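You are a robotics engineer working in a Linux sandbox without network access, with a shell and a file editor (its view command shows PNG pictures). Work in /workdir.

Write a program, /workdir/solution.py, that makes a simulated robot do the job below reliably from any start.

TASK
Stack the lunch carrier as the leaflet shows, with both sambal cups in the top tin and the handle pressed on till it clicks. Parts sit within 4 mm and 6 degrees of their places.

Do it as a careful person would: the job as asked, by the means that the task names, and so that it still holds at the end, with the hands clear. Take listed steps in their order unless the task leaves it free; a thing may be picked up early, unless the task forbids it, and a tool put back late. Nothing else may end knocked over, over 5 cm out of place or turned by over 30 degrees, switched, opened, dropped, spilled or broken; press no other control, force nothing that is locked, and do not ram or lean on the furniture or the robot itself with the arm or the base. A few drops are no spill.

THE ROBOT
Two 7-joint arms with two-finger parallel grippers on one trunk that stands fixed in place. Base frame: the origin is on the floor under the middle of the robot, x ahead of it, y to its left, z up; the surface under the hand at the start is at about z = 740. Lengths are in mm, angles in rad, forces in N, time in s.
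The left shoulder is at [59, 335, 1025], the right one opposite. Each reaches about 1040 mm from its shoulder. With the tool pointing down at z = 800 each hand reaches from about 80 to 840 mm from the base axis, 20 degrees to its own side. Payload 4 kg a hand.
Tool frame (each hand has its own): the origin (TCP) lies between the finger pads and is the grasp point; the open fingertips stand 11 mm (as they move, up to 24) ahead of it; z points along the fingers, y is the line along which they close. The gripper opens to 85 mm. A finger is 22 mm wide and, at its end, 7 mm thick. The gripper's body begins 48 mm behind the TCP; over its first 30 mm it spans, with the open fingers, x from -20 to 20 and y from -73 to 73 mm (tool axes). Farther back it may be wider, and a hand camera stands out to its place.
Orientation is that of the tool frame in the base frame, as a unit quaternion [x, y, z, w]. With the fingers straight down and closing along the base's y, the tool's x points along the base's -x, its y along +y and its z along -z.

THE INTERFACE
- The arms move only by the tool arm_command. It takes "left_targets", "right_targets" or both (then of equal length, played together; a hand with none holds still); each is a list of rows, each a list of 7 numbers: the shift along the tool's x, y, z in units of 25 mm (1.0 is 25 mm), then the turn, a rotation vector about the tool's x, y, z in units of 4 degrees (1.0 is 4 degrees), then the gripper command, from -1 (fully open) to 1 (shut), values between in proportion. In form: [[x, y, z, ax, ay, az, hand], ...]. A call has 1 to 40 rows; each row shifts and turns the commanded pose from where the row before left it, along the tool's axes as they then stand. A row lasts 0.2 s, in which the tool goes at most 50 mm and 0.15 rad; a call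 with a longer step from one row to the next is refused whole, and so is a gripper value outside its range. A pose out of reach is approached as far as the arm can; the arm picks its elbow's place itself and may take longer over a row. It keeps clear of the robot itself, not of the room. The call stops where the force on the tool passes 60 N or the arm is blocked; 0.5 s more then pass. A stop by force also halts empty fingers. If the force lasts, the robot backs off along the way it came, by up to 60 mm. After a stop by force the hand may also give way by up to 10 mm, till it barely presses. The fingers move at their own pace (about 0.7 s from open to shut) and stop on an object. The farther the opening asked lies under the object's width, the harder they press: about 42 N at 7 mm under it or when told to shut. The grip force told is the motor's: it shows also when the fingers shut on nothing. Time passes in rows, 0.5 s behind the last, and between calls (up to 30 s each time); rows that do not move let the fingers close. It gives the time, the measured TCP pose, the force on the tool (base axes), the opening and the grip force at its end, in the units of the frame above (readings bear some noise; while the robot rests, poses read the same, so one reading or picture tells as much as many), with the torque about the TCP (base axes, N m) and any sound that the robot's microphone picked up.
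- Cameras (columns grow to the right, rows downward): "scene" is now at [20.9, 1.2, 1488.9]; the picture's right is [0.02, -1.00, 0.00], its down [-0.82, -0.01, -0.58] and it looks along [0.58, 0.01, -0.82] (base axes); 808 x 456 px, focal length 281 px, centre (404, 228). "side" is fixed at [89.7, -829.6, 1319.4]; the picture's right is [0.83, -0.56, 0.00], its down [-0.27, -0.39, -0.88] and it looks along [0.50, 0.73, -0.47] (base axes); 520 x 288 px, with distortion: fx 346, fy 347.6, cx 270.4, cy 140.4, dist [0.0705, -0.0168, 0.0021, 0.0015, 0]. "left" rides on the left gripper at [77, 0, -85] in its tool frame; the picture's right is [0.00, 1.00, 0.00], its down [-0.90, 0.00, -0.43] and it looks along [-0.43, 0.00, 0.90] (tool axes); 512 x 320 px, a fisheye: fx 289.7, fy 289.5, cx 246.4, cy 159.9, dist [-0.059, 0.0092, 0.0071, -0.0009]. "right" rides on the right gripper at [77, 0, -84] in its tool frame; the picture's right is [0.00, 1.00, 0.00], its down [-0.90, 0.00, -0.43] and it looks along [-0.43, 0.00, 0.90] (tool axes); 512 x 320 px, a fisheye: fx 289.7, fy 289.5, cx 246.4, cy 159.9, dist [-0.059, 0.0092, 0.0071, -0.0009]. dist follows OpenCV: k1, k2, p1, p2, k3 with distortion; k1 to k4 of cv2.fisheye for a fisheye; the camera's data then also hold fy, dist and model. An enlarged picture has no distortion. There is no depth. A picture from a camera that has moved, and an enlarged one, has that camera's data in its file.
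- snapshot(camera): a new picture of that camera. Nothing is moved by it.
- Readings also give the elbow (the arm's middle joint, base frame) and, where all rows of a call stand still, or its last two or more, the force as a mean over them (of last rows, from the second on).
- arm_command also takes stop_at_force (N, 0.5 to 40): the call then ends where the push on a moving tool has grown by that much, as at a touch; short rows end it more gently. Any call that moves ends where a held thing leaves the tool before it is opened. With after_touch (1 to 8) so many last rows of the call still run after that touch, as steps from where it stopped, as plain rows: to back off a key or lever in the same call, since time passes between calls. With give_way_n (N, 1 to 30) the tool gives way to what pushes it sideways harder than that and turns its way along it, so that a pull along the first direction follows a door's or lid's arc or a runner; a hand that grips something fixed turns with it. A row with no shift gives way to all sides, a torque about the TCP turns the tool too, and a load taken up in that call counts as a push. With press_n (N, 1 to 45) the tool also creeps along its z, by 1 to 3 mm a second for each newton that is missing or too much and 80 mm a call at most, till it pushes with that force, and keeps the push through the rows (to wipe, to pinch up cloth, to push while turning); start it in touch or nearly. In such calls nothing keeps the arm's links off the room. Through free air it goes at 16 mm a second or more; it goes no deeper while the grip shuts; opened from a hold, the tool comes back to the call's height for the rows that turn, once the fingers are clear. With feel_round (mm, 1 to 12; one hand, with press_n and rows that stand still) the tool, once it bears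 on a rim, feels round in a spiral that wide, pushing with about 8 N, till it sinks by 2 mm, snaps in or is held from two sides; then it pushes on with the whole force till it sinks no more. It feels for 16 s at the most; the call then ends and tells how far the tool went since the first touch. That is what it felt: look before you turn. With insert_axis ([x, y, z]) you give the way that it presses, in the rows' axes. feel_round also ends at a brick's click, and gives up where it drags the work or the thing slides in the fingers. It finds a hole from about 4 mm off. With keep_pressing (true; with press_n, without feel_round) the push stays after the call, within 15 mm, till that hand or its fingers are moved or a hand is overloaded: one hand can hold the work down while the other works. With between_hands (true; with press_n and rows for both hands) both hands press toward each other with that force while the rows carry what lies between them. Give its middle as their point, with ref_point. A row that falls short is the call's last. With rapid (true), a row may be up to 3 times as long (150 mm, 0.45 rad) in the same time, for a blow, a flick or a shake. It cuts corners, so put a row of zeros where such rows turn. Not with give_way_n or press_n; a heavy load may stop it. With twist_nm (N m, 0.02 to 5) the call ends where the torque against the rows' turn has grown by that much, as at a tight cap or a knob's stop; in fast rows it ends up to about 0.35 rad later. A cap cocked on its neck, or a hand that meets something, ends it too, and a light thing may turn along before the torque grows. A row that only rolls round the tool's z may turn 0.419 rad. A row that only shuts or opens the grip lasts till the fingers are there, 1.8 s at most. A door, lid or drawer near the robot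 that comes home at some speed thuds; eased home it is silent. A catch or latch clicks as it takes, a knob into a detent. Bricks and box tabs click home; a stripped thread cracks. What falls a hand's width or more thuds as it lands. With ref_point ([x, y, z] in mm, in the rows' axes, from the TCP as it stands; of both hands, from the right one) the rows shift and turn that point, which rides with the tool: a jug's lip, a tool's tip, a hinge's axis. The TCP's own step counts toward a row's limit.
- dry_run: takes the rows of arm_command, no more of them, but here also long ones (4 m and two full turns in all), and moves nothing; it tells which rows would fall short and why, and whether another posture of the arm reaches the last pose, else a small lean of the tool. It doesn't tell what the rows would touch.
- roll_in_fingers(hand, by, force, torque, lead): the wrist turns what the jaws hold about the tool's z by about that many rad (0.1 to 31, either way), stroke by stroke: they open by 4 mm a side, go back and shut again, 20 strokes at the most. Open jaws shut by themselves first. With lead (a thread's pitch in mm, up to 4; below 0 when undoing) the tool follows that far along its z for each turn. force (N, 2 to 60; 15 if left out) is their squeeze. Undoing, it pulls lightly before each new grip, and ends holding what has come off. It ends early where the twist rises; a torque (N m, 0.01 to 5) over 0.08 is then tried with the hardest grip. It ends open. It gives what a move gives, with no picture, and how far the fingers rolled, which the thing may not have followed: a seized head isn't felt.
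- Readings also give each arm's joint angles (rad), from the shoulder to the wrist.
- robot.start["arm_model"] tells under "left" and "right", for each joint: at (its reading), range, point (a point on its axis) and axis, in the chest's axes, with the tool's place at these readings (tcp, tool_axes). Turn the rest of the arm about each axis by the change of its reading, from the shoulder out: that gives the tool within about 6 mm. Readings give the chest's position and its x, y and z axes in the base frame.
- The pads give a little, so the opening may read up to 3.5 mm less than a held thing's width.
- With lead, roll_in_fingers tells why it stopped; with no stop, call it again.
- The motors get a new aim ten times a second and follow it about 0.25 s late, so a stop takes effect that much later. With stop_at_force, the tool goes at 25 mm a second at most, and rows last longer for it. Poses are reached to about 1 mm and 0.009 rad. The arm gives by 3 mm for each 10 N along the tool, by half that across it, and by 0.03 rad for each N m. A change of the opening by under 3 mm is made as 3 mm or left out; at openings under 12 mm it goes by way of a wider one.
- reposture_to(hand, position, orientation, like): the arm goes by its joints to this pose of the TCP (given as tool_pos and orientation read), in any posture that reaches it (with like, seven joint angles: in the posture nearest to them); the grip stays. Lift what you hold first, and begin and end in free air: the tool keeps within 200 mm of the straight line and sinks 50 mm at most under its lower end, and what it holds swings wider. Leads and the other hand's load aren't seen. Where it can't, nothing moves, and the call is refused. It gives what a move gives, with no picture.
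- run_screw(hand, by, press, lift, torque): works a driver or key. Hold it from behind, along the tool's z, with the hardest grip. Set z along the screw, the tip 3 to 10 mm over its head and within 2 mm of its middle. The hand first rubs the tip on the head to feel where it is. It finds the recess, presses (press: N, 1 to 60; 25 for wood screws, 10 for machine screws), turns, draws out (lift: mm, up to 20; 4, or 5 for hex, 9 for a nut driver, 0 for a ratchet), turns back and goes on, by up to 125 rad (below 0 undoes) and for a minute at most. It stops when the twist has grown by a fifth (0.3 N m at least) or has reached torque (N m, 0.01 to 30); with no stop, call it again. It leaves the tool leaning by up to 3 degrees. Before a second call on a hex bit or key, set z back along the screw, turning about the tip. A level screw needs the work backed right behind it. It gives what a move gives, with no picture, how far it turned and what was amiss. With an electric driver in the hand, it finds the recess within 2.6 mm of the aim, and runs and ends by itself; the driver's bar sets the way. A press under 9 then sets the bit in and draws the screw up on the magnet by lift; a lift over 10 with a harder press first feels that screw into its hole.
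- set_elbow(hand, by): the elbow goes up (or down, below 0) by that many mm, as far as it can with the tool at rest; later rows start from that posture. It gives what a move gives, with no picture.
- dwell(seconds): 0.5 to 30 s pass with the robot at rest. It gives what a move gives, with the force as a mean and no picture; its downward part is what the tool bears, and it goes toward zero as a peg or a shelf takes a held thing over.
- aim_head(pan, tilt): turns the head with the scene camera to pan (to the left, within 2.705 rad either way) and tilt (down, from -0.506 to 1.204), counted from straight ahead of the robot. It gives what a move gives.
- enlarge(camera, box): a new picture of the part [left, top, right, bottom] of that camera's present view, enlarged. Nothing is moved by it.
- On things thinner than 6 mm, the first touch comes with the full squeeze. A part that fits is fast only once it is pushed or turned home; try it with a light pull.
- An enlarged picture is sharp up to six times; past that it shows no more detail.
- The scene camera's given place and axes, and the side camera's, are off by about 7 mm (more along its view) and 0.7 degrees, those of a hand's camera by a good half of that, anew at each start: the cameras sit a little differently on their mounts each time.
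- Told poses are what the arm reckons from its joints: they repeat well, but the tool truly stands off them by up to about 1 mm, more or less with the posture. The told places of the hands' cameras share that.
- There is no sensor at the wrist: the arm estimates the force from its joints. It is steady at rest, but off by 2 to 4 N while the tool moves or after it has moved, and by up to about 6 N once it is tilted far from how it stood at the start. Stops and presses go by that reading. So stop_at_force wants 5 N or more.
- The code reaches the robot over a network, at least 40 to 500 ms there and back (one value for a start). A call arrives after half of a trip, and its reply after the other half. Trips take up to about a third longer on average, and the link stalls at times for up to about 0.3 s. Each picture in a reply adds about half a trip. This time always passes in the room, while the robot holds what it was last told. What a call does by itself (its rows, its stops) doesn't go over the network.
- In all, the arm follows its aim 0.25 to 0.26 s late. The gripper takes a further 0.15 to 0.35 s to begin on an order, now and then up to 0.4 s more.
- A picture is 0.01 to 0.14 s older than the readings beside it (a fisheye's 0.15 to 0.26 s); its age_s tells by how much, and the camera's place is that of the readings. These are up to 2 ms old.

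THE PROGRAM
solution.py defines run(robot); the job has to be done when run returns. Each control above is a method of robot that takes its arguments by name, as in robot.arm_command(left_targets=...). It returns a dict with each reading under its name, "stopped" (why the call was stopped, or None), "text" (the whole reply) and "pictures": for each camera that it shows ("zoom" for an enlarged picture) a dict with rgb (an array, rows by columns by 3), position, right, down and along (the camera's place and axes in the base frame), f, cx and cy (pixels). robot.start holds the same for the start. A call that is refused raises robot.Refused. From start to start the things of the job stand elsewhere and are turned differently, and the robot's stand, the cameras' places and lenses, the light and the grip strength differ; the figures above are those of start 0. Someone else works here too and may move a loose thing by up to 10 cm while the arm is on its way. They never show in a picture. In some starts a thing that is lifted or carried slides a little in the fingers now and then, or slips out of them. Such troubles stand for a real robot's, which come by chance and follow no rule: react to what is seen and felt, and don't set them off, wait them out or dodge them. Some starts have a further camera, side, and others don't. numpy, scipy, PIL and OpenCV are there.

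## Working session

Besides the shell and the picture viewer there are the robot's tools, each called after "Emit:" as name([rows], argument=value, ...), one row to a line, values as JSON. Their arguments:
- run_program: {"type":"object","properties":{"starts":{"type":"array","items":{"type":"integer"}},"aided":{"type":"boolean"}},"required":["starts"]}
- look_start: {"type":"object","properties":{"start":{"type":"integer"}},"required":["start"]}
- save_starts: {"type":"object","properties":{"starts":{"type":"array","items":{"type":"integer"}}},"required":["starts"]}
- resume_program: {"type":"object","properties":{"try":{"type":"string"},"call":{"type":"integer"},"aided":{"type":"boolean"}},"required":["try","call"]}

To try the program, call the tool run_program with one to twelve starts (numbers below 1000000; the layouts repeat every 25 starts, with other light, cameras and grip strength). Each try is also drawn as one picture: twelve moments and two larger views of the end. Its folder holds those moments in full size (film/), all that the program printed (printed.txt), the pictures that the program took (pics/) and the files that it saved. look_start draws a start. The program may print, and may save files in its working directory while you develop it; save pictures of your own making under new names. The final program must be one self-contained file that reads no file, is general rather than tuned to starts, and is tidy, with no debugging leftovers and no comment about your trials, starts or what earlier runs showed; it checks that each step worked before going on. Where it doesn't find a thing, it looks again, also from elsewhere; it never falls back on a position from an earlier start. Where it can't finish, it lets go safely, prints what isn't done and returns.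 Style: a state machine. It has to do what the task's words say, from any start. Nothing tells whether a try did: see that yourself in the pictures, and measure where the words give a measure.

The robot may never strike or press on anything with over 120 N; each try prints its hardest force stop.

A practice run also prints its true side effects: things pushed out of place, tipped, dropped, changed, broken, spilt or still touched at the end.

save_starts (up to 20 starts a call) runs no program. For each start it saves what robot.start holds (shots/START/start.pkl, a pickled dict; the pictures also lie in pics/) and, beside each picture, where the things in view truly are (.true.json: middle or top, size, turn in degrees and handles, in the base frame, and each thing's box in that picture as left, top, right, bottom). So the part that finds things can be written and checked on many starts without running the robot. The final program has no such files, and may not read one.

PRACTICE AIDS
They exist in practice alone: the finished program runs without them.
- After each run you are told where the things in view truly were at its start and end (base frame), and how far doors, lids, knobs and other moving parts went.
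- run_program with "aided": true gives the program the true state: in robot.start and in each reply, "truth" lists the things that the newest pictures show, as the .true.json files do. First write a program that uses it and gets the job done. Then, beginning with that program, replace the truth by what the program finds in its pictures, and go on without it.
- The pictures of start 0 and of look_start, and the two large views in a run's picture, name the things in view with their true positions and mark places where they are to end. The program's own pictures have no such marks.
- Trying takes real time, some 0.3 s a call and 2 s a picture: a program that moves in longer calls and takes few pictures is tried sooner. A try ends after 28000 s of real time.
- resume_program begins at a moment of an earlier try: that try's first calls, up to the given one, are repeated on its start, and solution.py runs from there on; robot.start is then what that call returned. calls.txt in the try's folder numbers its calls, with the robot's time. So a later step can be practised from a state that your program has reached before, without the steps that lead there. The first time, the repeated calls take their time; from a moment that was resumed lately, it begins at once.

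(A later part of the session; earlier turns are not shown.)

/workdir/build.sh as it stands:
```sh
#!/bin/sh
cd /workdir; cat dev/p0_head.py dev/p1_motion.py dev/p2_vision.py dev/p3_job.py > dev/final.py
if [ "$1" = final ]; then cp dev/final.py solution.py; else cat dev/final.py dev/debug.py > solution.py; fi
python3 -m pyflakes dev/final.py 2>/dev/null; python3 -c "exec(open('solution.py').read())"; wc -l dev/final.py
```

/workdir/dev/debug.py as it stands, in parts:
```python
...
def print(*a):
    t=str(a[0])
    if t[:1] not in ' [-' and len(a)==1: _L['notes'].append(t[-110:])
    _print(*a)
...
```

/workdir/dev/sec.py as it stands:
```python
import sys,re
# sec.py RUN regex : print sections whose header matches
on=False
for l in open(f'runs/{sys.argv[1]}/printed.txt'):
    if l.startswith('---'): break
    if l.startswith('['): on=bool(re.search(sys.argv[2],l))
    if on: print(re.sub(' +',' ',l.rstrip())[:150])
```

```bash
cd /workdir && ./build.sh final && grep -n -i -E "truth|pickle|open\(|debug|start [0-9]|trial|run [0-9]" solution.py; md5sum solution.py
```

```text
1792 dev/final.py
952:    """The pose near T that fits best, by ever finer random trials; spread is as for pose()."""
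957:    trials = np.vstack([np.zeros(6), random.uniform(-1, 1, (count, 6)) * spread])
960:        score = sum(view.score(T @ poses(trials), edges[::1 + len(edges) // 300], blur) for view, edges in seen)
961:        best = trials[np.argsort(-score)[:30]]
964:        trials = np.vstack([best, np.repeat(best, 20, axis=0) + random.normal(size=(600, 6)) * jitter])
965:        trials = np.clip(trials, -1.3 * spread, 1.3 * spread)
fa782df9d8be878f4b4812365506f380  solution.py
```

Emit:
run_program(starts=[1000,1001,1002,1003,1004,1005,1006,1007,1008,1009,1010,1011])

```text
start 1000: the program ran to its end; ended at 676 s after 295 calls; force stops 0; side effects: none; picture: runs/018_start1000/film.png
truly, at the start (base frame, mm): lunch carrier frame middle [469.0, 236.0, 863.0], turned -83.0 degrees; green lunch tin middle [639.0, -83.0, 763.0], turned 22.0 degrees; yellow lunch tin middle [463.0, 501.0, 763.0], turned 29.0 degrees; blue lunch tin middle [455.0, -154.0, 763.0], turned -90.0 degrees; pink lunch tin middle [645.0, 183.0, 763.0], turned -10.0 degrees; cream lunch tin middle [424.0, 12.0, 763.0], turned 88.0 degrees; sambal cup middle [679.0, -459.0, 753.0], turned -171.0 degrees; sambal cup middle [648.0, -311.0, 753.0], turned 111.0 degrees; lunch carrier lid middle [448.0, -369.0, 756.0], turned -25.0 degrees; lunch carrier handle middle [732.0, 465.0, 749.0], turned 97.0 degrees
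truly, at the end (base frame, mm): lunch carrier frame middle [469.0, 237.0, 863.0], turned -83.0 degrees; green lunch tin middle [469.0, 236.0, 767.0], turned 98.0 degrees; yellow lunch tin middle [470.0, 236.0, 809.0], turned 98.0 degrees; blue lunch tin middle [469.0, 236.0, 851.0], turned -83.0 degrees; pink lunch tin middle [468.0, 238.0, 893.0], turned -83.0 degrees; cream lunch tin middle [470.0, 236.0, 935.0], turned 97.0 degrees; sambal cup middle [467.0, 265.0, 932.0], turned -118.0 degrees; sambal cup middle [475.0, 207.0, 932.0], turned -17.0 degrees; lunch carrier lid middle [472.0, 236.0, 968.0], turned -153.0 degrees; lunch carrier handle middle [469.0, 237.0, 1003.0], turned 97.0 degrees
The lunch carrier is stacked and its handle has clicked.

start 1001: the program ran to its end; ended at 684 s after 307 calls; force stops 0; side effects: none; picture: runs/018_start1001/film.png
truly, at the start (base frame, mm): lunch carrier frame middle [671.0, -35.0, 863.0], turned -84.0 degrees; green lunch tin middle [759.0, -250.0, 763.0], turned -78.0 degrees; yellow lunch tin middle [589.0, 431.0, 763.0], turned -70.0 degrees; blue lunch tin middle [561.0, -223.0, 763.0], turned -74.0 degrees; pink lunch tin middle [735.0, 136.0, 763.0], turned -169.0 degrees; cream lunch tin middle [555.0, 150.0, 763.0], turned -96.0 degrees; sambal cup middle [868.0, -415.0, 753.0], turned 118.0 degrees; sambal cup middle [733.0, -569.0, 753.0], turned -16.0 degrees; lunch carrier lid middle [551.0, -413.0, 756.0], turned -54.0 degrees; lunch carrier handle middle [791.0, 295.0, 749.0], turned 20.0 degrees
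truly, at the end (base frame, mm): lunch carrier frame middle [636.0, -37.0, 863.0], turned -83.0 degrees; green lunch tin middle [635.0, -36.0, 767.0], turned -83.0 degrees; yellow lunch tin middle [637.0, -37.0, 809.0], turned -83.0 degrees; blue lunch tin middle [636.0, -37.0, 851.0], turned 97.0 degrees; pink lunch tin middle [637.0, -37.0, 893.0], turned -83.0 degrees; cream lunch tin middle [636.0, -37.0, 935.0], turned -83.0 degrees; sambal cup middle [641.0, -66.0, 932.0], turned -100.0 degrees; sambal cup middle [633.0, -7.0, 932.0], turned 81.0 degrees; lunch carrier lid middle [636.0, -38.0, 968.0], turned -169.0 degrees; lunch carrier handle middle [636.0, -37.0, 1003.0], turned 97.0 degrees
blue, carry: the right arm was stopped in row 5 (right hand): the held thing left the tool; the commanded pose is now the measured one
The lunch carrier is stacked and its handle has clicked.

start 1002: the program ran to its end; ended at 689 s after 278 calls; force stops 0; side effects: none; picture: runs/018_start1002/film.png
truly, at the start (base frame, mm): lunch carrier frame middle [595.0, 136.0, 863.0], turned 94.0 degrees; green lunch tin middle [481.0, -122.0, 763.0], turned -29.0 degrees; yellow lunch tin middle [405.0, 488.0, 763.0], turned 80.0 degrees; blue lunch tin middle [398.0, 51.0, 763.0], turned 6.0 degrees; pink lunch tin middle [595.0, 346.0, 763.0], turned 29.0 degrees; cream lunch tin middle [382.0, 277.0, 763.0], turned 37.0 degrees; sambal cup middle [600.0, -281.0, 753.0], turned 97.0 degrees; sambal cup middle [615.0, -376.0, 753.0], turned 2.0 degrees; lunch carrier lid middle [361.0, -321.0, 756.0], turned -72.0 degrees; lunch carrier handle middle [553.0, 561.0, 749.0], turned -70.0 degrees
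truly, at the end (base frame, mm): lunch carrier frame middle [595.0, 136.0, 863.0], turned 95.0 degrees; green lunch tin middle [594.0, 136.0, 767.0], turned -85.0 degrees; yellow lunch tin middle [595.0, 135.0, 809.0], turned 95.0 degrees; blue lunch tin middle [595.0, 135.0, 851.0], turned -85.0 degrees; pink lunch tin middle [594.0, 136.0, 893.0], turned 95.0 degrees; cream lunch tin middle [595.0, 135.0, 935.0], turned -85.0 degrees; sambal cup middle [598.0, 106.0, 932.0], turned 57.0 degrees; sambal cup middle [592.0, 164.0, 932.0], turned 9.0 degrees; lunch carrier lid middle [595.0, 136.0, 968.0], turned -68.0 degrees; lunch carrier handle middle [595.0, 136.0, 1003.0], turned 95.0 degrees
blue, look: it is not where it was last seen
The lunch carrier is stacked and its handle has clicked.

start 1003: the program ran to its end; ended at 727 s after 289 calls; force stops 0; side effects: none; picture: runs/018_start1003/film.png
truly, at the start (base frame, mm): lunch carrier frame middle [640.0, 56.0, 863.0], turned 24.0 degrees; green lunch tin middle [601.0, -132.0, 763.0], turned -90.0 degrees; yellow lunch tin middle [469.0, 465.0, 763.0], turned -51.0 degrees; blue lunch tin middle [436.0, -65.0, 763.0], turned 113.0 degrees; pink lunch tin middle [585.0, 259.0, 763.0], turned 115.0 degrees; cream lunch tin middle [415.0, 226.0, 763.0], turned 83.0 degrees; sambal cup middle [728.0, -220.0, 753.0], turned 139.0 degrees; sambal cup middle [444.0, -252.0, 753.0], turned -81.0 degrees; lunch carrier lid middle [497.0, -402.0, 756.0], turned 104.0 degrees; lunch carrier handle middle [653.0, 491.0, 749.0], turned 114.0 degrees; lunch carrier leaflet middle [895.0, 29.0, 873.0], turned -85.0 degrees
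truly, at the end (base frame, mm): lunch carrier frame middle [634.0, 47.0, 863.0], turned 18.0 degrees; green lunch tin middle [634.0, 46.0, 767.0], turned -162.0 degrees; yellow lunch tin middle [633.0, 47.0, 809.0], turned -161.0 degrees; blue lunch tin middle [634.0, 46.0, 851.0], turned 18.0 degrees; pink lunch tin middle [635.0, 47.0, 893.0], turned 18.0 degrees; cream lunch tin middle [635.0, 47.0, 935.0], turned 18.0 degrees; sambal cup middle [608.0, 43.0, 932.0], turned 116.0 degrees; sambal cup middle [666.0, 61.0, 932.0], turned -12.0 degrees; lunch carrier lid middle [630.0, 59.0, 973.0], turned -165.0 degrees; lunch carrier handle middle [653.0, 491.0, 749.0], turned 114.0 degrees
yellow, take: the left arm was stopped in row 7 (left hand): the held thing left the tool; the commanded pose is now the measured one
lid, seat: it sticks 14 mm over its place
lid, align: the carrier is not where it was last seen
lid, survey: the right arm was stopped in row 3 (right hand): the held thing left the tool; the commanded pose is now the measured one
lid, inspect: the carrier is not where it was last seen
lid, inspect: the carrier is not where it was last seen
lid, inspect: the carrier is not where it was last seen
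lid, inspect: the carrier is not where it was last seen
lid, inspect: the carrier is not where it was last seen
lid, inspect: the carrier is not where it was last seen
Not done: lid, handle

start 1004: the program ran to its end; ended at 646 s after 281 calls; force stops 0; side effects: none; picture: runs/018_start1004/film.png
truly, at the start (base frame, mm): lunch carrier frame middle [564.0, 27.0, 863.0], turned 8.0 degrees; green lunch tin middle [691.0, -199.0, 763.0], turned -97.0 degrees; yellow lunch tin middle [603.0, 481.0, 763.0], turned 172.0 degrees; blue lunch tin middle [514.0, -238.0, 763.0], turned -131.0 degrees; pink lunch tin middle [704.0, 208.0, 763.0], turned 154.0 degrees; cream lunch tin middle [483.0, 231.0, 763.0], turned -120.0 degrees; sambal cup middle [723.0, -384.0, 753.0], turned -94.0 degrees; sambal cup middle [731.0, -507.0, 753.0], turned -33.0 degrees; lunch carrier lid middle [537.0, -429.0, 756.0], turned -85.0 degrees; lunch carrier handle middle [787.0, 421.0, 749.0], turned 138.0 degrees
truly, at the end (base frame, mm): lunch carrier frame middle [564.0, 27.0, 863.0], turned 8.0 degrees; green lunch tin middle [564.0, 27.0, 767.0], turned 8.0 degrees; yellow lunch tin middle [564.0, 28.0, 809.0], turned -172.0 degrees; blue lunch tin middle [564.0, 28.0, 851.0], turned -171.0 degrees; pink lunch tin middle [564.0, 28.0, 893.0], turned 8.0 degrees; cream lunch tin middle [564.0, 28.0, 935.0], turned -172.0 degrees; sambal cup middle [594.0, 33.0, 932.0], turned -86.0 degrees; sambal cup middle [535.0, 24.0, 932.0], turned -25.0 degrees; lunch carrier lid middle [562.0, 28.0, 968.0], turned -61.0 degrees; lunch carrier handle middle [564.0, 27.0, 1003.0], turned 7.0 degrees
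lid, look: it is not where it was last seen
The lunch carrier is stacked and its handle has clicked.

start 1005: the program ran to its end; ended at 658 s after 283 calls; force stops 0; side effects: none; picture: runs/018_start1005/film.png
truly, at the start (base frame, mm): lunch carrier frame middle [611.0, 48.0, 863.0], turned 169.0 degrees; green lunch tin middle [607.0, -116.0, 763.0], turned -11.0 degrees; yellow lunch tin middle [390.0, 354.0, 763.0], turned 123.0 degrees; blue lunch tin middle [382.0, -106.0, 763.0], turned -143.0 degrees; pink lunch tin middle [606.0, 237.0, 763.0], turned -9.0 degrees; cream lunch tin middle [384.0, 156.0, 763.0], turned -101.0 degrees; sambal cup middle [590.0, -249.0, 753.0], turned -62.0 degrees; sambal cup middle [700.0, -268.0, 753.0], turned -13.0 degrees; lunch carrier lid middle [389.0, -321.0, 756.0], turned -12.0 degrees; lunch carrier handle middle [698.0, 410.0, 749.0], turned -125.0 degrees
truly, at the end (base frame, mm): lunch carrier frame middle [611.0, 48.0, 863.0], turned 168.0 degrees; green lunch tin middle [611.0, 49.0, 767.0], turned -12.0 degrees; yellow lunch tin middle [612.0, 48.0, 809.0], turned 168.0 degrees; blue lunch tin middle [611.0, 48.0, 851.0], turned 168.0 degrees; pink lunch tin middle [611.0, 48.0, 893.0], turned -12.0 degrees; cream lunch tin middle [612.0, 48.0, 935.0], turned 168.0 degrees; sambal cup middle [639.0, 43.0, 932.0], turned -28.0 degrees; sambal cup middle [582.0, 55.0, 932.0], turned 19.0 degrees; lunch carrier lid middle [613.0, 49.0, 968.0], turned 7.0 degrees; lunch carrier handle middle [611.0, 48.0, 1003.0], turned -12.0 degrees
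green, look: it is not where it was last seen
The lunch carrier is stacked and its handle has clicked.

start 1006: the program ran to its end; ended at 781 s after 337 calls; force stops 0; side effects: none; picture: runs/018_start1006/film.png
truly, at the start (base frame, mm): lunch carrier frame middle [695.0, 20.0, 863.0], turned 2.0 degrees; green lunch tin middle [675.0, -176.0, 763.0], turned 49.0 degrees; yellow lunch tin middle [485.0, 438.0, 763.0], turned 16.0 degrees; blue lunch tin middle [467.0, -218.0, 763.0], turned -164.0 degrees; pink lunch tin middle [668.0, 239.0, 763.0], turned -93.0 degrees; cream lunch tin middle [493.0, 49.0, 763.0], turned -62.0 degrees; sambal cup middle [741.0, -353.0, 753.0], turned -67.0 degrees; sambal cup middle [622.0, -407.0, 753.0], turned 76.0 degrees; lunch carrier lid middle [477.0, -463.0, 756.0], turned -159.0 degrees; lunch carrier handle middle [726.0, 421.0, 749.0], turned -90.0 degrees
truly, at the end (base frame, mm): lunch carrier frame middle [686.0, 24.0, 863.0], turned -8.0 degrees; green lunch tin middle [687.0, 23.0, 767.0], turned 171.0 degrees; yellow lunch tin middle [686.0, 24.0, 809.0], turned 172.0 degrees; blue lunch tin middle [686.0, 24.0, 851.0], turned 172.0 degrees; pink lunch tin middle [686.0, 24.0, 893.0], turned 172.0 degrees; cream lunch tin middle [686.0, 24.0, 935.0], turned 172.0 degrees; sambal cup middle [715.0, 19.0, 932.0], turned -76.0 degrees; sambal cup middle [658.0, 28.0, 932.0], turned 70.0 degrees; lunch carrier lid middle [685.0, 24.0, 968.0], turned 26.0 degrees; lunch carrier handle middle [686.0, 24.0, 1003.0], turned -9.0 degrees
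green, align: the carrier is not where it was last seen
green, carry: the right arm was stopped in row 20 (right hand): the held thing left the tool; the commanded pose is now the measured one
The lunch carrier is stacked and its handle has clicked.

start 1007: the program ran to its end; ended at 679 s after 302 calls; force stops 0; side effects: none; picture: runs/018_start1007/film.png
truly, at the start (base frame, mm): lunch carrier frame middle [615.0, 114.0, 863.0], turned -89.0 degrees; green lunch tin middle [658.0, -127.0, 763.0], turned 87.0 degrees; yellow lunch tin middle [450.0, 519.0, 763.0], turned -92.0 degrees; blue lunch tin middle [459.0, -144.0, 763.0], turned -32.0 degrees; pink lunch tin middle [613.0, 306.0, 763.0], turned 55.0 degrees; cream lunch tin middle [400.0, 159.0, 763.0], turned -41.0 degrees; sambal cup middle [640.0, -435.0, 753.0], turned -88.0 degrees; sambal cup middle [838.0, -216.0, 753.0], turned 159.0 degrees; lunch carrier lid middle [485.0, -385.0, 756.0], turned -177.0 degrees; lunch carrier handle middle [658.0, 512.0, 749.0], turned -168.0 degrees
truly, at the end (base frame, mm): lunch carrier frame middle [615.0, 113.0, 863.0], turned -86.0 degrees; green lunch tin middle [615.0, 114.0, 767.0], turned 93.0 degrees; yellow lunch tin middle [616.0, 113.0, 809.0], turned -87.0 degrees; blue lunch tin middle [615.0, 114.0, 851.0], turned -85.0 degrees; pink lunch tin middle [615.0, 113.0, 893.0], turned 94.0 degrees; cream lunch tin middle [616.0, 113.0, 935.0], turned -86.0 degrees; sambal cup middle [617.0, 85.0, 932.0], turned 50.0 degrees; sambal cup middle [614.0, 142.0, 932.0], turned -128.0 degrees; lunch carrier lid middle [616.0, 112.0, 968.0], turned 20.0 degrees; lunch carrier handle middle [615.0, 113.0, 1003.0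], turned 94.0 degrees
cup 1, carry: the right arm was stopped in row 8 (right hand): the held thing left the tool; the commanded pose is now the measured one
The lunch carrier is stacked and its handle has clicked.

start 1008: the program ran to its end; ended at 639 s after 286 calls; force stops 0; side effects: none; picture: runs/018_start1008/film.png
truly, at the start (base frame, mm): lunch carrier frame middle [605.0, 53.0, 863.0], turned -119.0 degrees; green lunch tin middle [664.0, -147.0, 763.0], turned -98.0 degrees; yellow lunch tin middle [546.0, 553.0, 763.0], turned 87.0 degrees; blue lunch tin middle [498.0, -139.0, 763.0], turned -77.0 degrees; pink lunch tin middle [650.0, 279.0, 763.0], turned 73.0 degrees; cream lunch tin middle [471.0, 345.0, 763.0], turned -81.0 degrees; sambal cup middle [726.0, -470.0, 753.0], turned -42.0 degrees; sambal cup middle [760.0, -332.0, 753.0], turned 18.0 degrees; lunch carrier lid middle [507.0, -370.0, 756.0], turned 97.0 degrees; lunch carrier handle middle [755.0, 483.0, 749.0], turned -72.0 degrees
truly, at the end (base frame, mm): lunch carrier frame middle [605.0, 53.0, 863.0], turned -119.0 degrees; green lunch tin middle [605.0, 53.0, 767.0], turned -119.0 degrees; yellow lunch tin middle [605.0, 53.0, 809.0], turned 61.0 degrees; blue lunch tin middle [606.0, 53.0, 851.0], turned -119.0 degrees; pink lunch tin middle [605.0, 53.0, 893.0], turned 61.0 degrees; cream lunch tin middle [605.0, 52.0, 935.0], turned -119.0 degrees; sambal cup middle [591.0, 27.0, 932.0], turned -26.0 degrees; sambal cup middle [619.0, 79.0, 932.0], turned 33.0 degrees; lunch carrier lid middle [606.0, 51.0, 968.0], turned -23.0 degrees; lunch carrier handle middle [605.0, 53.0, 1003.0], turned 60.0 degrees
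green, carry: the right arm was stopped in row 11 (right hand): the held thing left the tool; the commanded pose is now the measured one
The lunch carrier is stacked and its handle has clicked.

start 1009: the program ran to its end; ended at 783 s after 299 calls; force stops 0; side effects: none; picture: runs/018_start1009/film.png
truly, at the start (base frame, mm): lunch carrier frame middle [470.0, -73.0, 863.0], turned 67.0 degrees; green lunch tin middle [714.0, -149.0, 763.0], turned -104.0 degrees; yellow lunch tin middle [539.0, 422.0, 763.0], turned -100.0 degrees; blue lunch tin middle [738.0, -378.0, 763.0], turned 14.0 degrees; pink lunch tin middle [690.0, 86.0, 763.0], turned -100.0 degrees; cream lunch tin middle [504.0, 153.0, 763.0], turned -110.0 degrees; sambal cup middle [478.0, -265.0, 753.0], turned 54.0 degrees; sambal cup middle [602.0, -460.0, 753.0], turned -51.0 degrees; lunch carrier lid middle [457.0, -438.0, 756.0], turned 9.0 degrees; lunch carrier handle middle [826.0, 276.0, 749.0], turned -116.0 degrees
truly, at the end (base frame, mm): lunch carrier frame middle [468.0, -74.0, 863.0], turned 66.0 degrees; green lunch tin middle [468.0, -74.0, 767.0], turned -115.0 degrees; yellow lunch tin middle [467.0, -74.0, 809.0], turned -114.0 degrees; blue lunch tin middle [467.0, -73.0, 851.0], turned 66.0 degrees; pink lunch tin middle [467.0, -74.0, 893.0], turned -114.0 degrees; cream lunch tin middle [468.0, -73.0, 935.0], turned -114.0 degrees; sambal cup middle [480.0, -45.0, 932.0], turned 30.0 degrees; sambal cup middle [456.0, -100.0, 932.0], turned -32.0 degrees; lunch carrier lid middle [469.0, -74.0, 968.0], turned 75.0 degrees; lunch carrier handle middle [468.0, -74.0, 1003.0], turned 65.0 degrees
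blue, carry: the right arm was stopped in row 7 (right hand): the held thing left the tool; the commanded pose is now the measured one
The lunch carrier is stacked and its handle has clicked.

start 1010: the program ran to its end; ended at 693 s after 305 calls; force stops 0; side effects: none; picture: runs/018_start1010/film.png
truly, at the start (base frame, mm): lunch carrier frame middle [704.0, -54.0, 863.0], turned 98.0 degrees; green lunch tin middle [655.0, -226.0, 763.0], turned 175.0 degrees; yellow lunch tin middle [547.0, 360.0, 763.0], turned 95.0 degrees; blue lunch tin middle [474.0, -211.0, 763.0], turned 107.0 degrees; pink lunch tin middle [706.0, 108.0, 763.0], turned -177.0 degrees; cream lunch tin middle [516.0, 178.0, 763.0], turned -100.0 degrees; sambal cup middle [762.0, -486.0, 753.0], turned 130.0 degrees; sambal cup middle [659.0, -440.0, 753.0], turned 119.0 degrees; lunch carrier lid middle [485.0, -408.0, 756.0], turned 104.0 degrees; lunch carrier handle middle [690.0, 319.0, 749.0], turned 91.0 degrees
truly, at the end (base frame, mm): lunch carrier frame middle [669.0, -56.0, 863.0], turned 81.0 degrees; green lunch tin middle [668.0, -54.0, 767.0], turned -99.0 degrees; yellow lunch tin middle [668.0, -55.0, 809.0], turned 81.0 degrees; blue lunch tin middle [668.0, -56.0, 851.0], turned 81.0 degrees; pink lunch tin middle [668.0, -56.0, 893.0], turned -99.0 degrees; cream lunch tin middle [668.0, -55.0, 935.0], turned -99.0 degrees; sambal cup middle [673.0, -26.0, 932.0], turned -148.0 degrees; sambal cup middle [663.0, -85.0, 932.0], turned 111.0 degrees; lunch carrier lid middle [667.0, -54.0, 968.0], turned -27.0 degrees; lunch carrier handle middle [669.0, -56.0, 1003.0], turned 81.0 degrees
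pink, look: it is not where it was last seen
The lunch carrier is stacked and its handle has clicked.

start 1011: the program ran to its end; ended at 700 s after 287 calls; force stops 0; side effects: none; picture: runs/018_start1011/film.png
truly, at the start (base frame, mm): lunch carrier frame middle [620.0, -22.0, 863.0], turned -114.0 degrees; green lunch tin middle [700.0, -210.0, 763.0], turned -83.0 degrees; yellow lunch tin middle [568.0, 454.0, 763.0], turned -131.0 degrees; blue lunch tin middle [484.0, -230.0, 763.0], turned -170.0 degrees; pink lunch tin middle [685.0, 196.0, 763.0], turned 80.0 degrees; cream lunch tin middle [512.0, 255.0, 763.0], turned 77.0 degrees; sambal cup middle [779.0, -375.0, 753.0], turned 130.0 degrees; sambal cup middle [617.0, -533.0, 753.0], turned 109.0 degrees; lunch carrier lid middle [552.0, -409.0, 756.0], turned -73.0 degrees; lunch carrier handle middle [802.0, 410.0, 749.0], turned 79.0 degrees
truly, at the end (base frame, mm): lunch carrier frame middle [621.0, -24.0, 863.0], turned -113.0 degrees; green lunch tin middle [622.0, -23.0, 767.0], turned -113.0 degrees; yellow lunch tin middle [622.0, -24.0, 809.0], turned -113.0 degrees; blue lunch tin middle [620.0, -25.0, 851.0], turned 67.0 degrees; pink lunch tin middle [620.0, -24.0, 893.0], turned 68.0 degrees; cream lunch tin middle [621.0, -25.0, 935.0], turned 67.0 degrees; sambal cup middle [610.0, -51.0, 932.0], turned -163.0 degrees; sambal cup middle [632.0, 0.0, 932.0], turned 87.0 degrees; lunch carrier lid middle [619.0, -25.0, 968.0], turned 173.0 degrees; lunch carrier handle middle [621.0, -24.0, 1003.0], turned 67.0 degrees
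The lunch carrier is stacked and its handle has clicked.
```

View /workdir/runs/018_start1003/film.png

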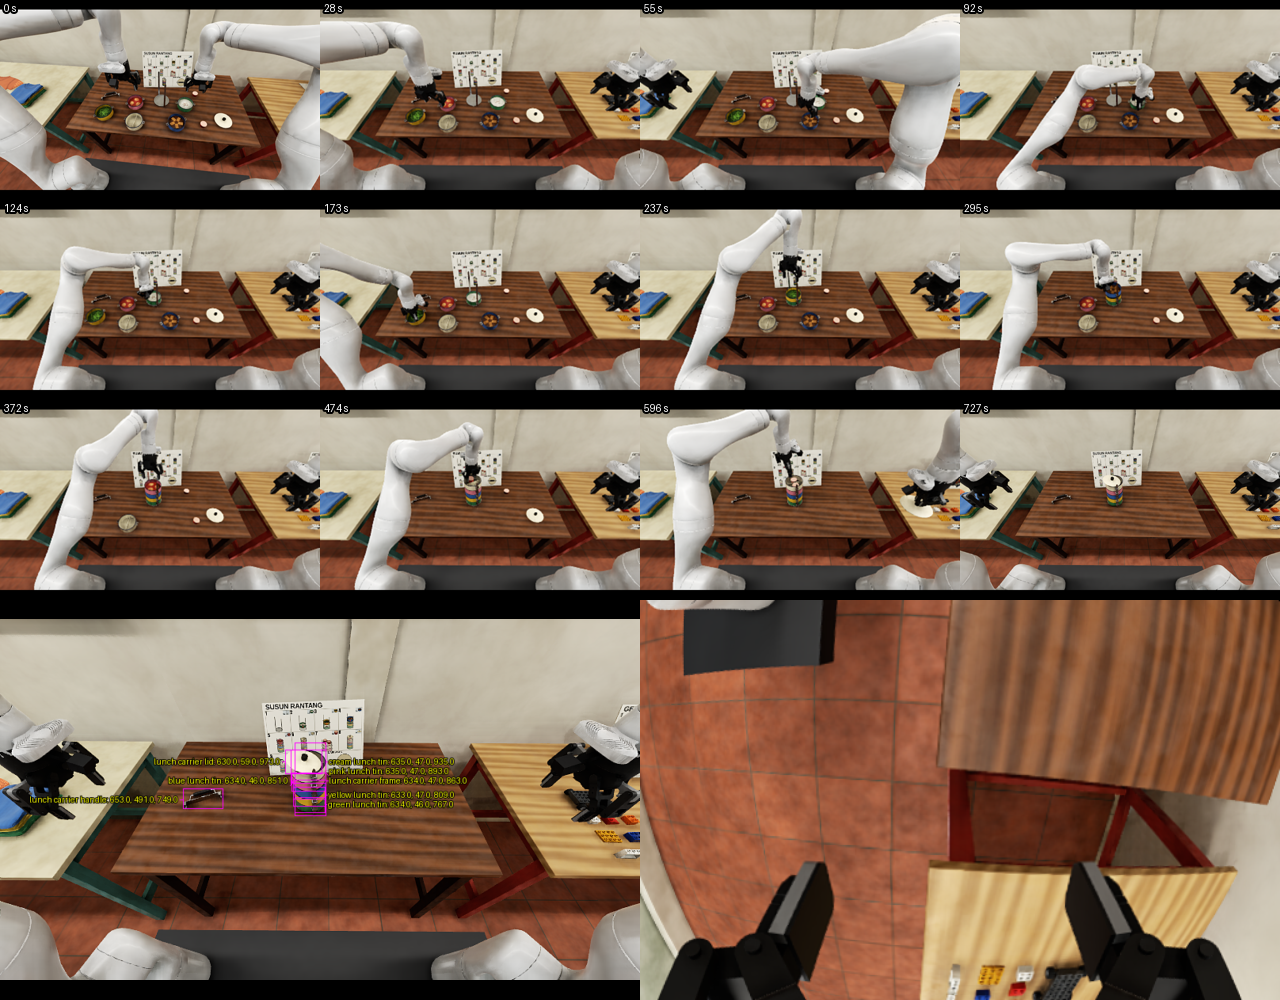

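```bash
cd /workdir; ls runs/018_start1003; tail -62 runs/018_start1003/calls.txt | cut -c1-220; ls runs/018_start1003/pics | tail -60 | grep png | tr '\n' ' '
```

```text
calls.txt
film
film.png
pics
printed.txt
solution.py
228 537.0 s arm_command
229 539.7 s reposture_to
230 539.9 s enlarge
231 540.1 s enlarge
232 550.8 s arm_command
233 550.9 s enlarge
234 553.1 s arm_command
235 553.2 s enlarge
236 554.4 s arm_command
237 557.0 s arm_command
238 559.0 s arm_command
239 561.1 s arm_command
240 561.2 s enlarge
241 567.8 s arm_command
242 570.0 s arm_command
243 570.1 s enlarge
244 573.0 s arm_command
245 575.8 s arm_command
246 577.6 s arm_command
247 584.5 s arm_command
248 584.6 s enlarge
249 584.9 s enlarge
250 596.3 s arm_command
251 596.5 s enlarge
252 600.9 s arm_command
253 606.8 s arm_command
254 609.0 s arm_command
255 609.1 s enlarge
256 611.2 s arm_command
257 612.8 s arm_command
258 614.9 s arm_command
259 619.7 s arm_command
260 619.9 s enlarge
261 620.2 s enlarge
262 632.4 s arm_command
263 632.5 s enlarge
264 638.2 s arm_command
265 638.4 s enlarge
266 638.6 s enlarge
267 649.8 s arm_command
268 649.9 s enlarge
269 655.6 s arm_command
270 655.8 s enlarge
271 656.0 s enlarge
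272 667.5 s arm_command
273 667.6 s enlarge
274 673.3 s arm_command
275 673.5 s enlarge
276 673.7 s enlarge
277 684.9 s arm_command
278 685.0 s enlarge
279 690.8 s arm_command
280 690.9 s enlarge
281 691.1 s enlarge
282 702.7 s arm_command
283 702.8 s enlarge
284 708.8 s arm_command
285 709.0 s enlarge
286 709.2 s enlarge
287 720.7 s arm_command
288 720.8 s enlarge
289 726.8 s arm_command
255_zoom.png 264_zoom.png 267_zoom.png 268_zoom.png 270_zoom.png 272_zoom.png 278_zoom.png 281_zoom.png 286_zoom.png 287_zoom.png 290_zoom.png 294_zoom.png 299_zoom.png 300_zoom.png 303_zoom.png 305_zoom.png 306_zoom.png 308_zoom.png 310_zoom.png 311_zoom.png 314_zoom.png 316_zoom.png 317_zoom.png 319_zoom.png 321_zoom.png 322_zoom.png 325_zoom.png 327_zoom.png 328_zoom.png 330_zoom.png 
```

```bash
cd /workdir && cat dev/mont.py; ls runs/018_start1003/pics | grep png | tail -48 | tr '\n' ' '; grep -c enlarge runs/018_start1003/calls.txt; grep enlarge runs/018_start1003/calls.txt | tail -48 | awk '{printf $1" "}'
```

```text
import sys
from PIL import Image
def mont(files,out='view/a.png',cols=3,scale=1):
    ims=[Image.open(f).convert('RGB') for f in files]
    if scale!=1: ims=[m.resize((int(m.size[0]*scale),int(m.size[1]*scale)),Image.LANCZOS) for m in ims]
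    W=max(m.size[0] for m in ims);H=max(m.size[1] for m in ims)
    cols=min(cols,len(ims))
    o=Image.new('RGB',(W*cols,H*((len(ims)+cols-1)//cols)))
    for i,m in enumerate(ims): o.paste(m,((i%cols)*W,(i//cols)*H))
    o.save(out)
if __name__=='__main__':
    mont(sys.argv[3:],cols=int(sys.argv[1]),scale=float(sys.argv[2]))
192_zoom.png 197_zoom.png 199_zoom.png 200_zoom.png 206_zoom.png 213_zoom.png 215_zoom.png 216_zoom.png 219_zoom.png 221_zoom.png 226_zoom.png 228_zoom.png 239_zoom.png 242_zoom.png 243_zoom.png 246_zoom.png 248_zoom.png 253_zoom.png 255_zoom.png 264_zoom.png 267_zoom.png 268_zoom.png 270_zoom.png 272_zoom.png 278_zoom.png 281_zoom.png 286_zoom.png 287_zoom.png 290_zoom.png 294_zoom.png 299_zoom.png 300_zoom.png 303_zoom.png 305_zoom.png 306_zoom.png 308_zoom.png 310_zoom.png 311_zoom.png 314_zoom.png 316_zoom.png 317_zoom.png 319_zoom.png 321_zoom.png 322_zoom.png 325_zoom.png 327_zoom.png 328_zoom.png 330_zoom.png 100
160 165 167 168 173 180 182 183 185 187 192 194 204 207 208 210 212 217 219 227 230 231 233 235 240 243 248 249 251 255 260 261 263 265 266 268 270 271 273 275 276 278 280 281 283 285 286 288 
```

```bash
cd /workdir/runs/018_start1003/pics && cd /workdir && P=runs/018_start1003/pics; python dev/mont.py 3 0.55 $P/239_zoom.png $P/255_zoom.png $P/264_zoom.png $P/278_zoom.png $P/281_zoom.png $P/290_zoom.png $P/294_zoom.png $P/303_zoom.png $P/299_zoom.png; python -c "
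from PIL import Image; print(Image.open('/workdir/view/a.png').size)"
```

```text
(1332, 843)
```

View /workdir/view/a.png

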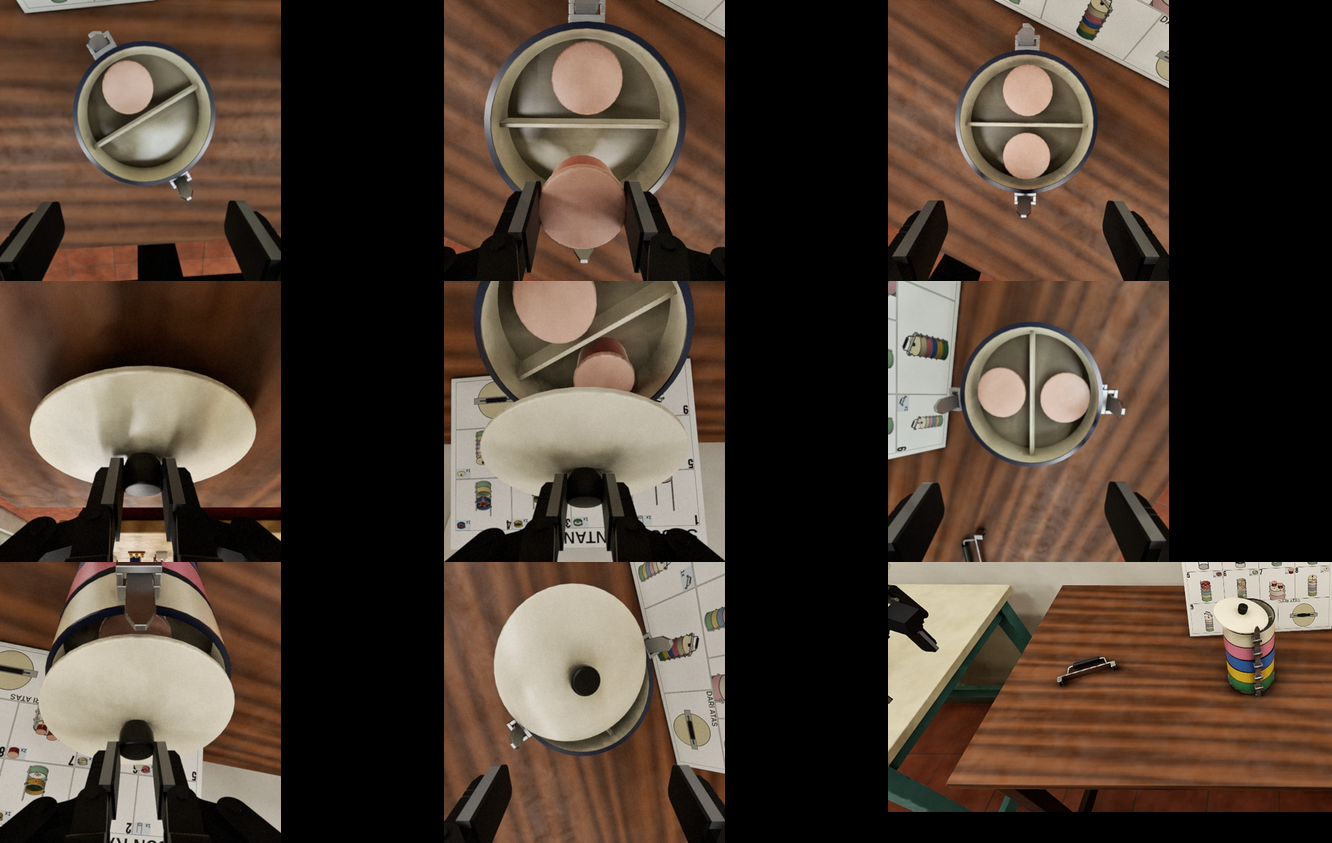

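```bash
cd /workdir && cp solution.py bak/final_fa782d.py && ./build.sh
```

```text
1792 dev/final.py
```

Emit:
run_program(starts=[1003], aided=true)

```text
start 1003: the program ran to its end; ended at 687 s after 298 calls; force stops 0; side effects: none; picture: runs/019_start1003/film.png
truly, at the start (base frame, mm): lunch carrier frame middle [640.0, 56.0, 863.0], turned 24.0 degrees; green lunch tin middle [601.0, -132.0, 763.0], turned -90.0 degrees; yellow lunch tin middle [469.0, 465.0, 763.0], turned -51.0 degrees; blue lunch tin middle [436.0, -65.0, 763.0], turned 113.0 degrees; pink lunch tin middle [585.0, 259.0, 763.0], turned 115.0 degrees; cream lunch tin middle [415.0, 226.0, 763.0], turned 83.0 degrees; sambal cup middle [728.0, -220.0, 753.0], turned 139.0 degrees; sambal cup middle [444.0, -252.0, 753.0], turned -81.0 degrees; lunch carrier lid middle [497.0, -402.0, 756.0], turned 104.0 degrees; lunch carrier handle middle [653.0, 491.0, 749.0], turned 114.0 degrees; lunch carrier leaflet middle [895.0, 29.0, 873.0], turned -85.0 degrees
truly, at the end (base frame, mm): lunch carrier frame middle [640.0, 57.0, 863.0], turned 24.0 degrees; green lunch tin middle [639.0, 57.0, 767.0], turned -156.0 degrees; yellow lunch tin middle [639.0, 58.0, 809.0], turned -156.0 degrees; blue lunch tin middle [640.0, 56.0, 851.0], turned -156.0 degrees; pink lunch tin middle [640.0, 57.0, 893.0], turned 24.0 degrees; cream lunch tin middle [640.0, 57.0, 935.0], turned 24.0 degrees; sambal cup middle [614.0, 46.0, 932.0], turned 119.0 degrees; sambal cup middle [668.0, 69.0, 932.0], turned -11.0 degrees; lunch carrier lid middle [641.0, 56.0, 968.0], turned -26.0 degrees; lunch carrier handle middle [640.0, 57.0, 1003.0], turned 24.0 degrees
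0.1 -0.4  0.8 -0.3  0.  -0.5] F [-3.9  1.8  6.1] w 15.6
[664s #289] handle press
      heard snap
      off [-0.  -0.7 -0.2 -0.3  0.  -0.4] F [-1.7 -1.2  3.4] w 15.6
[674s #293] handle release
[678s #295] handle inspect
      fit#296 handle s3 sup 0.91 d [-0.3 -1.  -0.1  0.1  0.1 -0.9] err [-0.2 -0.4 -0.1] 0.0
[678s #296] None finish
The lunch carrier is stacked and its handle has clicked.
----------------------------------------------------------------------------------------------------------------------------------------------------------------------------------------------------------------------------------------------------------------------------------------------------------------------------------------------------------------------------------------------------------------------------------------------------------------------------------------------------------------------------------------------------------------------------------------------------------------------------------------------------------------------------------------------------------------------------------------------------------------------------------------------------------------------------------------------------------------------------------------------------------------------------------------------------------------------------------------------------------------------------------------------------------------------------------------------------------------------------------------------------------------------------------------------------------------------------------------------------------------------------------------------------------------------------------------------------------------------------------------------------------------------------------------------------------------------------------------------------------------------------------------------------------------------------------------------------------------------------------------------------------------------------------------------------------------------------------------------------------------------------------------------------------------------------------------------------------------------------------------------------------------------------------------------------------------------------
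t 687 calls 298
blue, look: it is not where it was last seen
lid, look: it is not where it was last seen
lid, look: it is not where it was last seen
The lunch carrier is stacked and its handle has clicked.
```

```bash
cd /workdir && cat dev/tv.py | head -30; cat runs/018_start1003/pics/281_zoom.json; python dev/sec.py 019_start1003 'lid' | head -70
```

```text
import pickle,json,time,sys,re
exec(open('dev/p0_head.py').read()+open('dev/p1_motion.py').read()+open('dev/p2_vision.py').read())
np.set_printoptions(suppress=True,linewidth=160)
def truth_pose(t):
    n=t['name']; x,y,z=t['centre']
    if 'handle' in n:
        if t['tilt']>45: T=resting('handle',x,y,t['yaw']); T[2,3]=z-1.2
        else: T=pose(x,y,z,t['yaw'])
        T[:2,3]+=24*T[:2,2]
        if t['tilt']<=45: T[2,3]+=24
        return 'handle',T
    n=[k for k in TINS+('cup','lid','frame','leaflet') if k in n][0]
    if n=='leaflet': return n,None
    T=resting(n,x,y,t['yaw']); T[2,3]+=(t['foot_top_z'][0]+t['foot_top_z'][1])/2-TABLE-{'frame':123.5,'cup':13.5,'lid':16}.get(n,23)
    return n,T
def draw(view,rgb,fits,tag='',s=1):
    im=cv2.resize(rgb[...,::-1],None,fx=s,fy=s,interpolation=cv2.INTER_CUBIC).copy()
    for f in fits:
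        for v,pts,found,nrm,st in f.matches:
            if v is not view: continue
            uv=v.project(apply(f.pose,pts)); d=np.abs(((uv-found)*nrm).sum(1))
            for p,k,e in zip(uv,st,d): cv2.circle(im,tuple(np.rint(((p+0.5)*s-0.5)*16).astype(int)),14,(0,255,0) if k>0.3 and e<1.5 else (0,0,255),-1,shift=4)
    cv2.putText(im,tag,(3,14),0,0.5,(0,255,255)); return im
def grid(ims,cols,out='view/a.png'):
    H=max(i.shape[0] for i in ims);W=max(i.shape[1] for i in ims)
    ims=[np.pad(i,((0,H-i.shape[0]),(0,W-i.shape[1]),(0,0))) for i in ims]
    while len(ims)%cols: ims.append(0*ims[0])
    cv2.imwrite(out,np.vstack([np.hstack(ims[i:i+cols]) for i in range(0,len(ims),cols)]))
def near_truth(e,n,P):
    c=[truth_pose(t) for t in e['truth']]; c=[T for k,T in c if k==n.split()[0]]
{"position": [566.9, 59.2, 1075.2], "right": [0.0202, 0.9998, -0.0023], "down": [0.5772, -0.0099, 0.8165], "along": [0.8163, -0.0178, -0.5773], "f": 398.5, "cx": 254.3, "cy": 302.0, "age_s": 0.23}[515s #223] lid survey
 seen 3 of 3 missing set()
[523s #227] lid choose
 plan right 0.8 lean 30.0 end [640.9 56.8 960. 174.1]
[523s #227] lid look
 fit#229 lid s14.0 sup 1.00 d [-0.2 -1.1 0.2 0. 0. 0. ] err [ 1.1 -1.3 0.2] 0.0
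 fit#231 lid s4.0 sup 1.00 d [ 0. -0.3 0. 0. 0. 0. ] err [ 1.1 -1.6 0. ] 0.0
lid, look: it is not where it was last seen
[537s #231] lid recover
[537s #231] lid survey
 seen 3 of 3 missing set()
[542s #234] lid sweep
 seen 1 of 3 missing {'handle'}
[552s #236] lid choose
 plan right 0.8 lean 30.0 end [640.9 56.8 960. 174.1]
[557s #237] lid look
 fit#239 lid s14.0 sup 1.00 d [ 0.3 -0.5 0.2 0. 0. 0. ] err [ 0.8 -1.4 0.2] 0.0
 fit#241 lid s4.0 sup 1.00 d [ 0. -0.3 0.4 0. 0. 0. ] err [ 0.8 -1.7 0.4] 0.0
lid, look: it is not where it was last seen
[563s #241] lid recover
[563s #241] lid survey
 seen 3 of 3 missing set()
[568s #244] lid sweep
 seen 1 of 3 missing {'handle'}
[577s #246] lid choose
 plan right 1.1 lean 15.0 end [ 640.9 56.8 960. -125.9]
[582s #247] lid look
 fit#249 lid s14.0 sup 1.00 d [-0.5 -0.6 -0.2 0. 0. 0. ] err [-0. -1.4 -0.2] 0.0
 fit#251 lid s4.0 sup 1.00 d [ 0.1 -0.4 -0.1 0. 0. 0. ] err [ 0.1 -1.7 -0.1] 0.0
[590s #251] lid take
 fit#256 lid s2.0 sup 1.00 d [-0.2 -1.6 -0.8 0. 0.1 0.2] err [-0.6 -1.3 -0.7] 0.0
[597s #256] lid carry
[604s #257] lid align
 fit#259 lid s2.0 sup 0.78 d [ 1. 0.9 0.5 -0. 3.5 -0.1] err [ 0. 0.2 -0.3] 0.0
 fit#259 lid s4.0 sup 0.79 d [ 0.9 0.9 0.5 -0. 3.5 -0.1] err [-0. 0.2 -0.3] 0.0
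 fit#259 lid s10.0 sup 0.79 d [ 0.9 0.9 0.5 0. 3.5 -0.1] err [-0. 0.2 -0.3] 0.0
 fit#259 lid s18.0 sup 0.79 d [ 0.9 0.9 0.5 -0. 3.5 -0.1] err [-0. 0.2 -0.3] 0.0
 fit#259 tin s4 sup 0.89 d [-0.9 1.1 0.2 0. 0. 0. ] err [-0.4 0.4 0.2] 0.1
 off [ 0.2 0.4 47.4 0.2 0.1 0.4] F [ 0.2 -1.2 1.2] w 21.7
[609s #260] lid seat
 off [-0.2 0.4 0.2 -0.4 0.5 0.1] F [ 2.2 -0.2 3.5] w 21.7
[615s #263] lid release
[618s #265] lid inspect
 fit#267 lid s5 sup 0.83 d [ 1.9 -1.3 -0. 0. 0. 0. ] err [ 0.8 1. -0. ] 0.0
 fit#267 frame s1.2 sup 0.86 d [-1.5 1.3 -0.2 0. 0. 0. ] err [-0.4 0.1 0.3] -0.1
 fit#267 lid s3 sup 0.83 d [ 1.5 -1.3 -0.1 -0. -0.2 0. ] err [ 0.9 1.1 -0.1] 0.0
```

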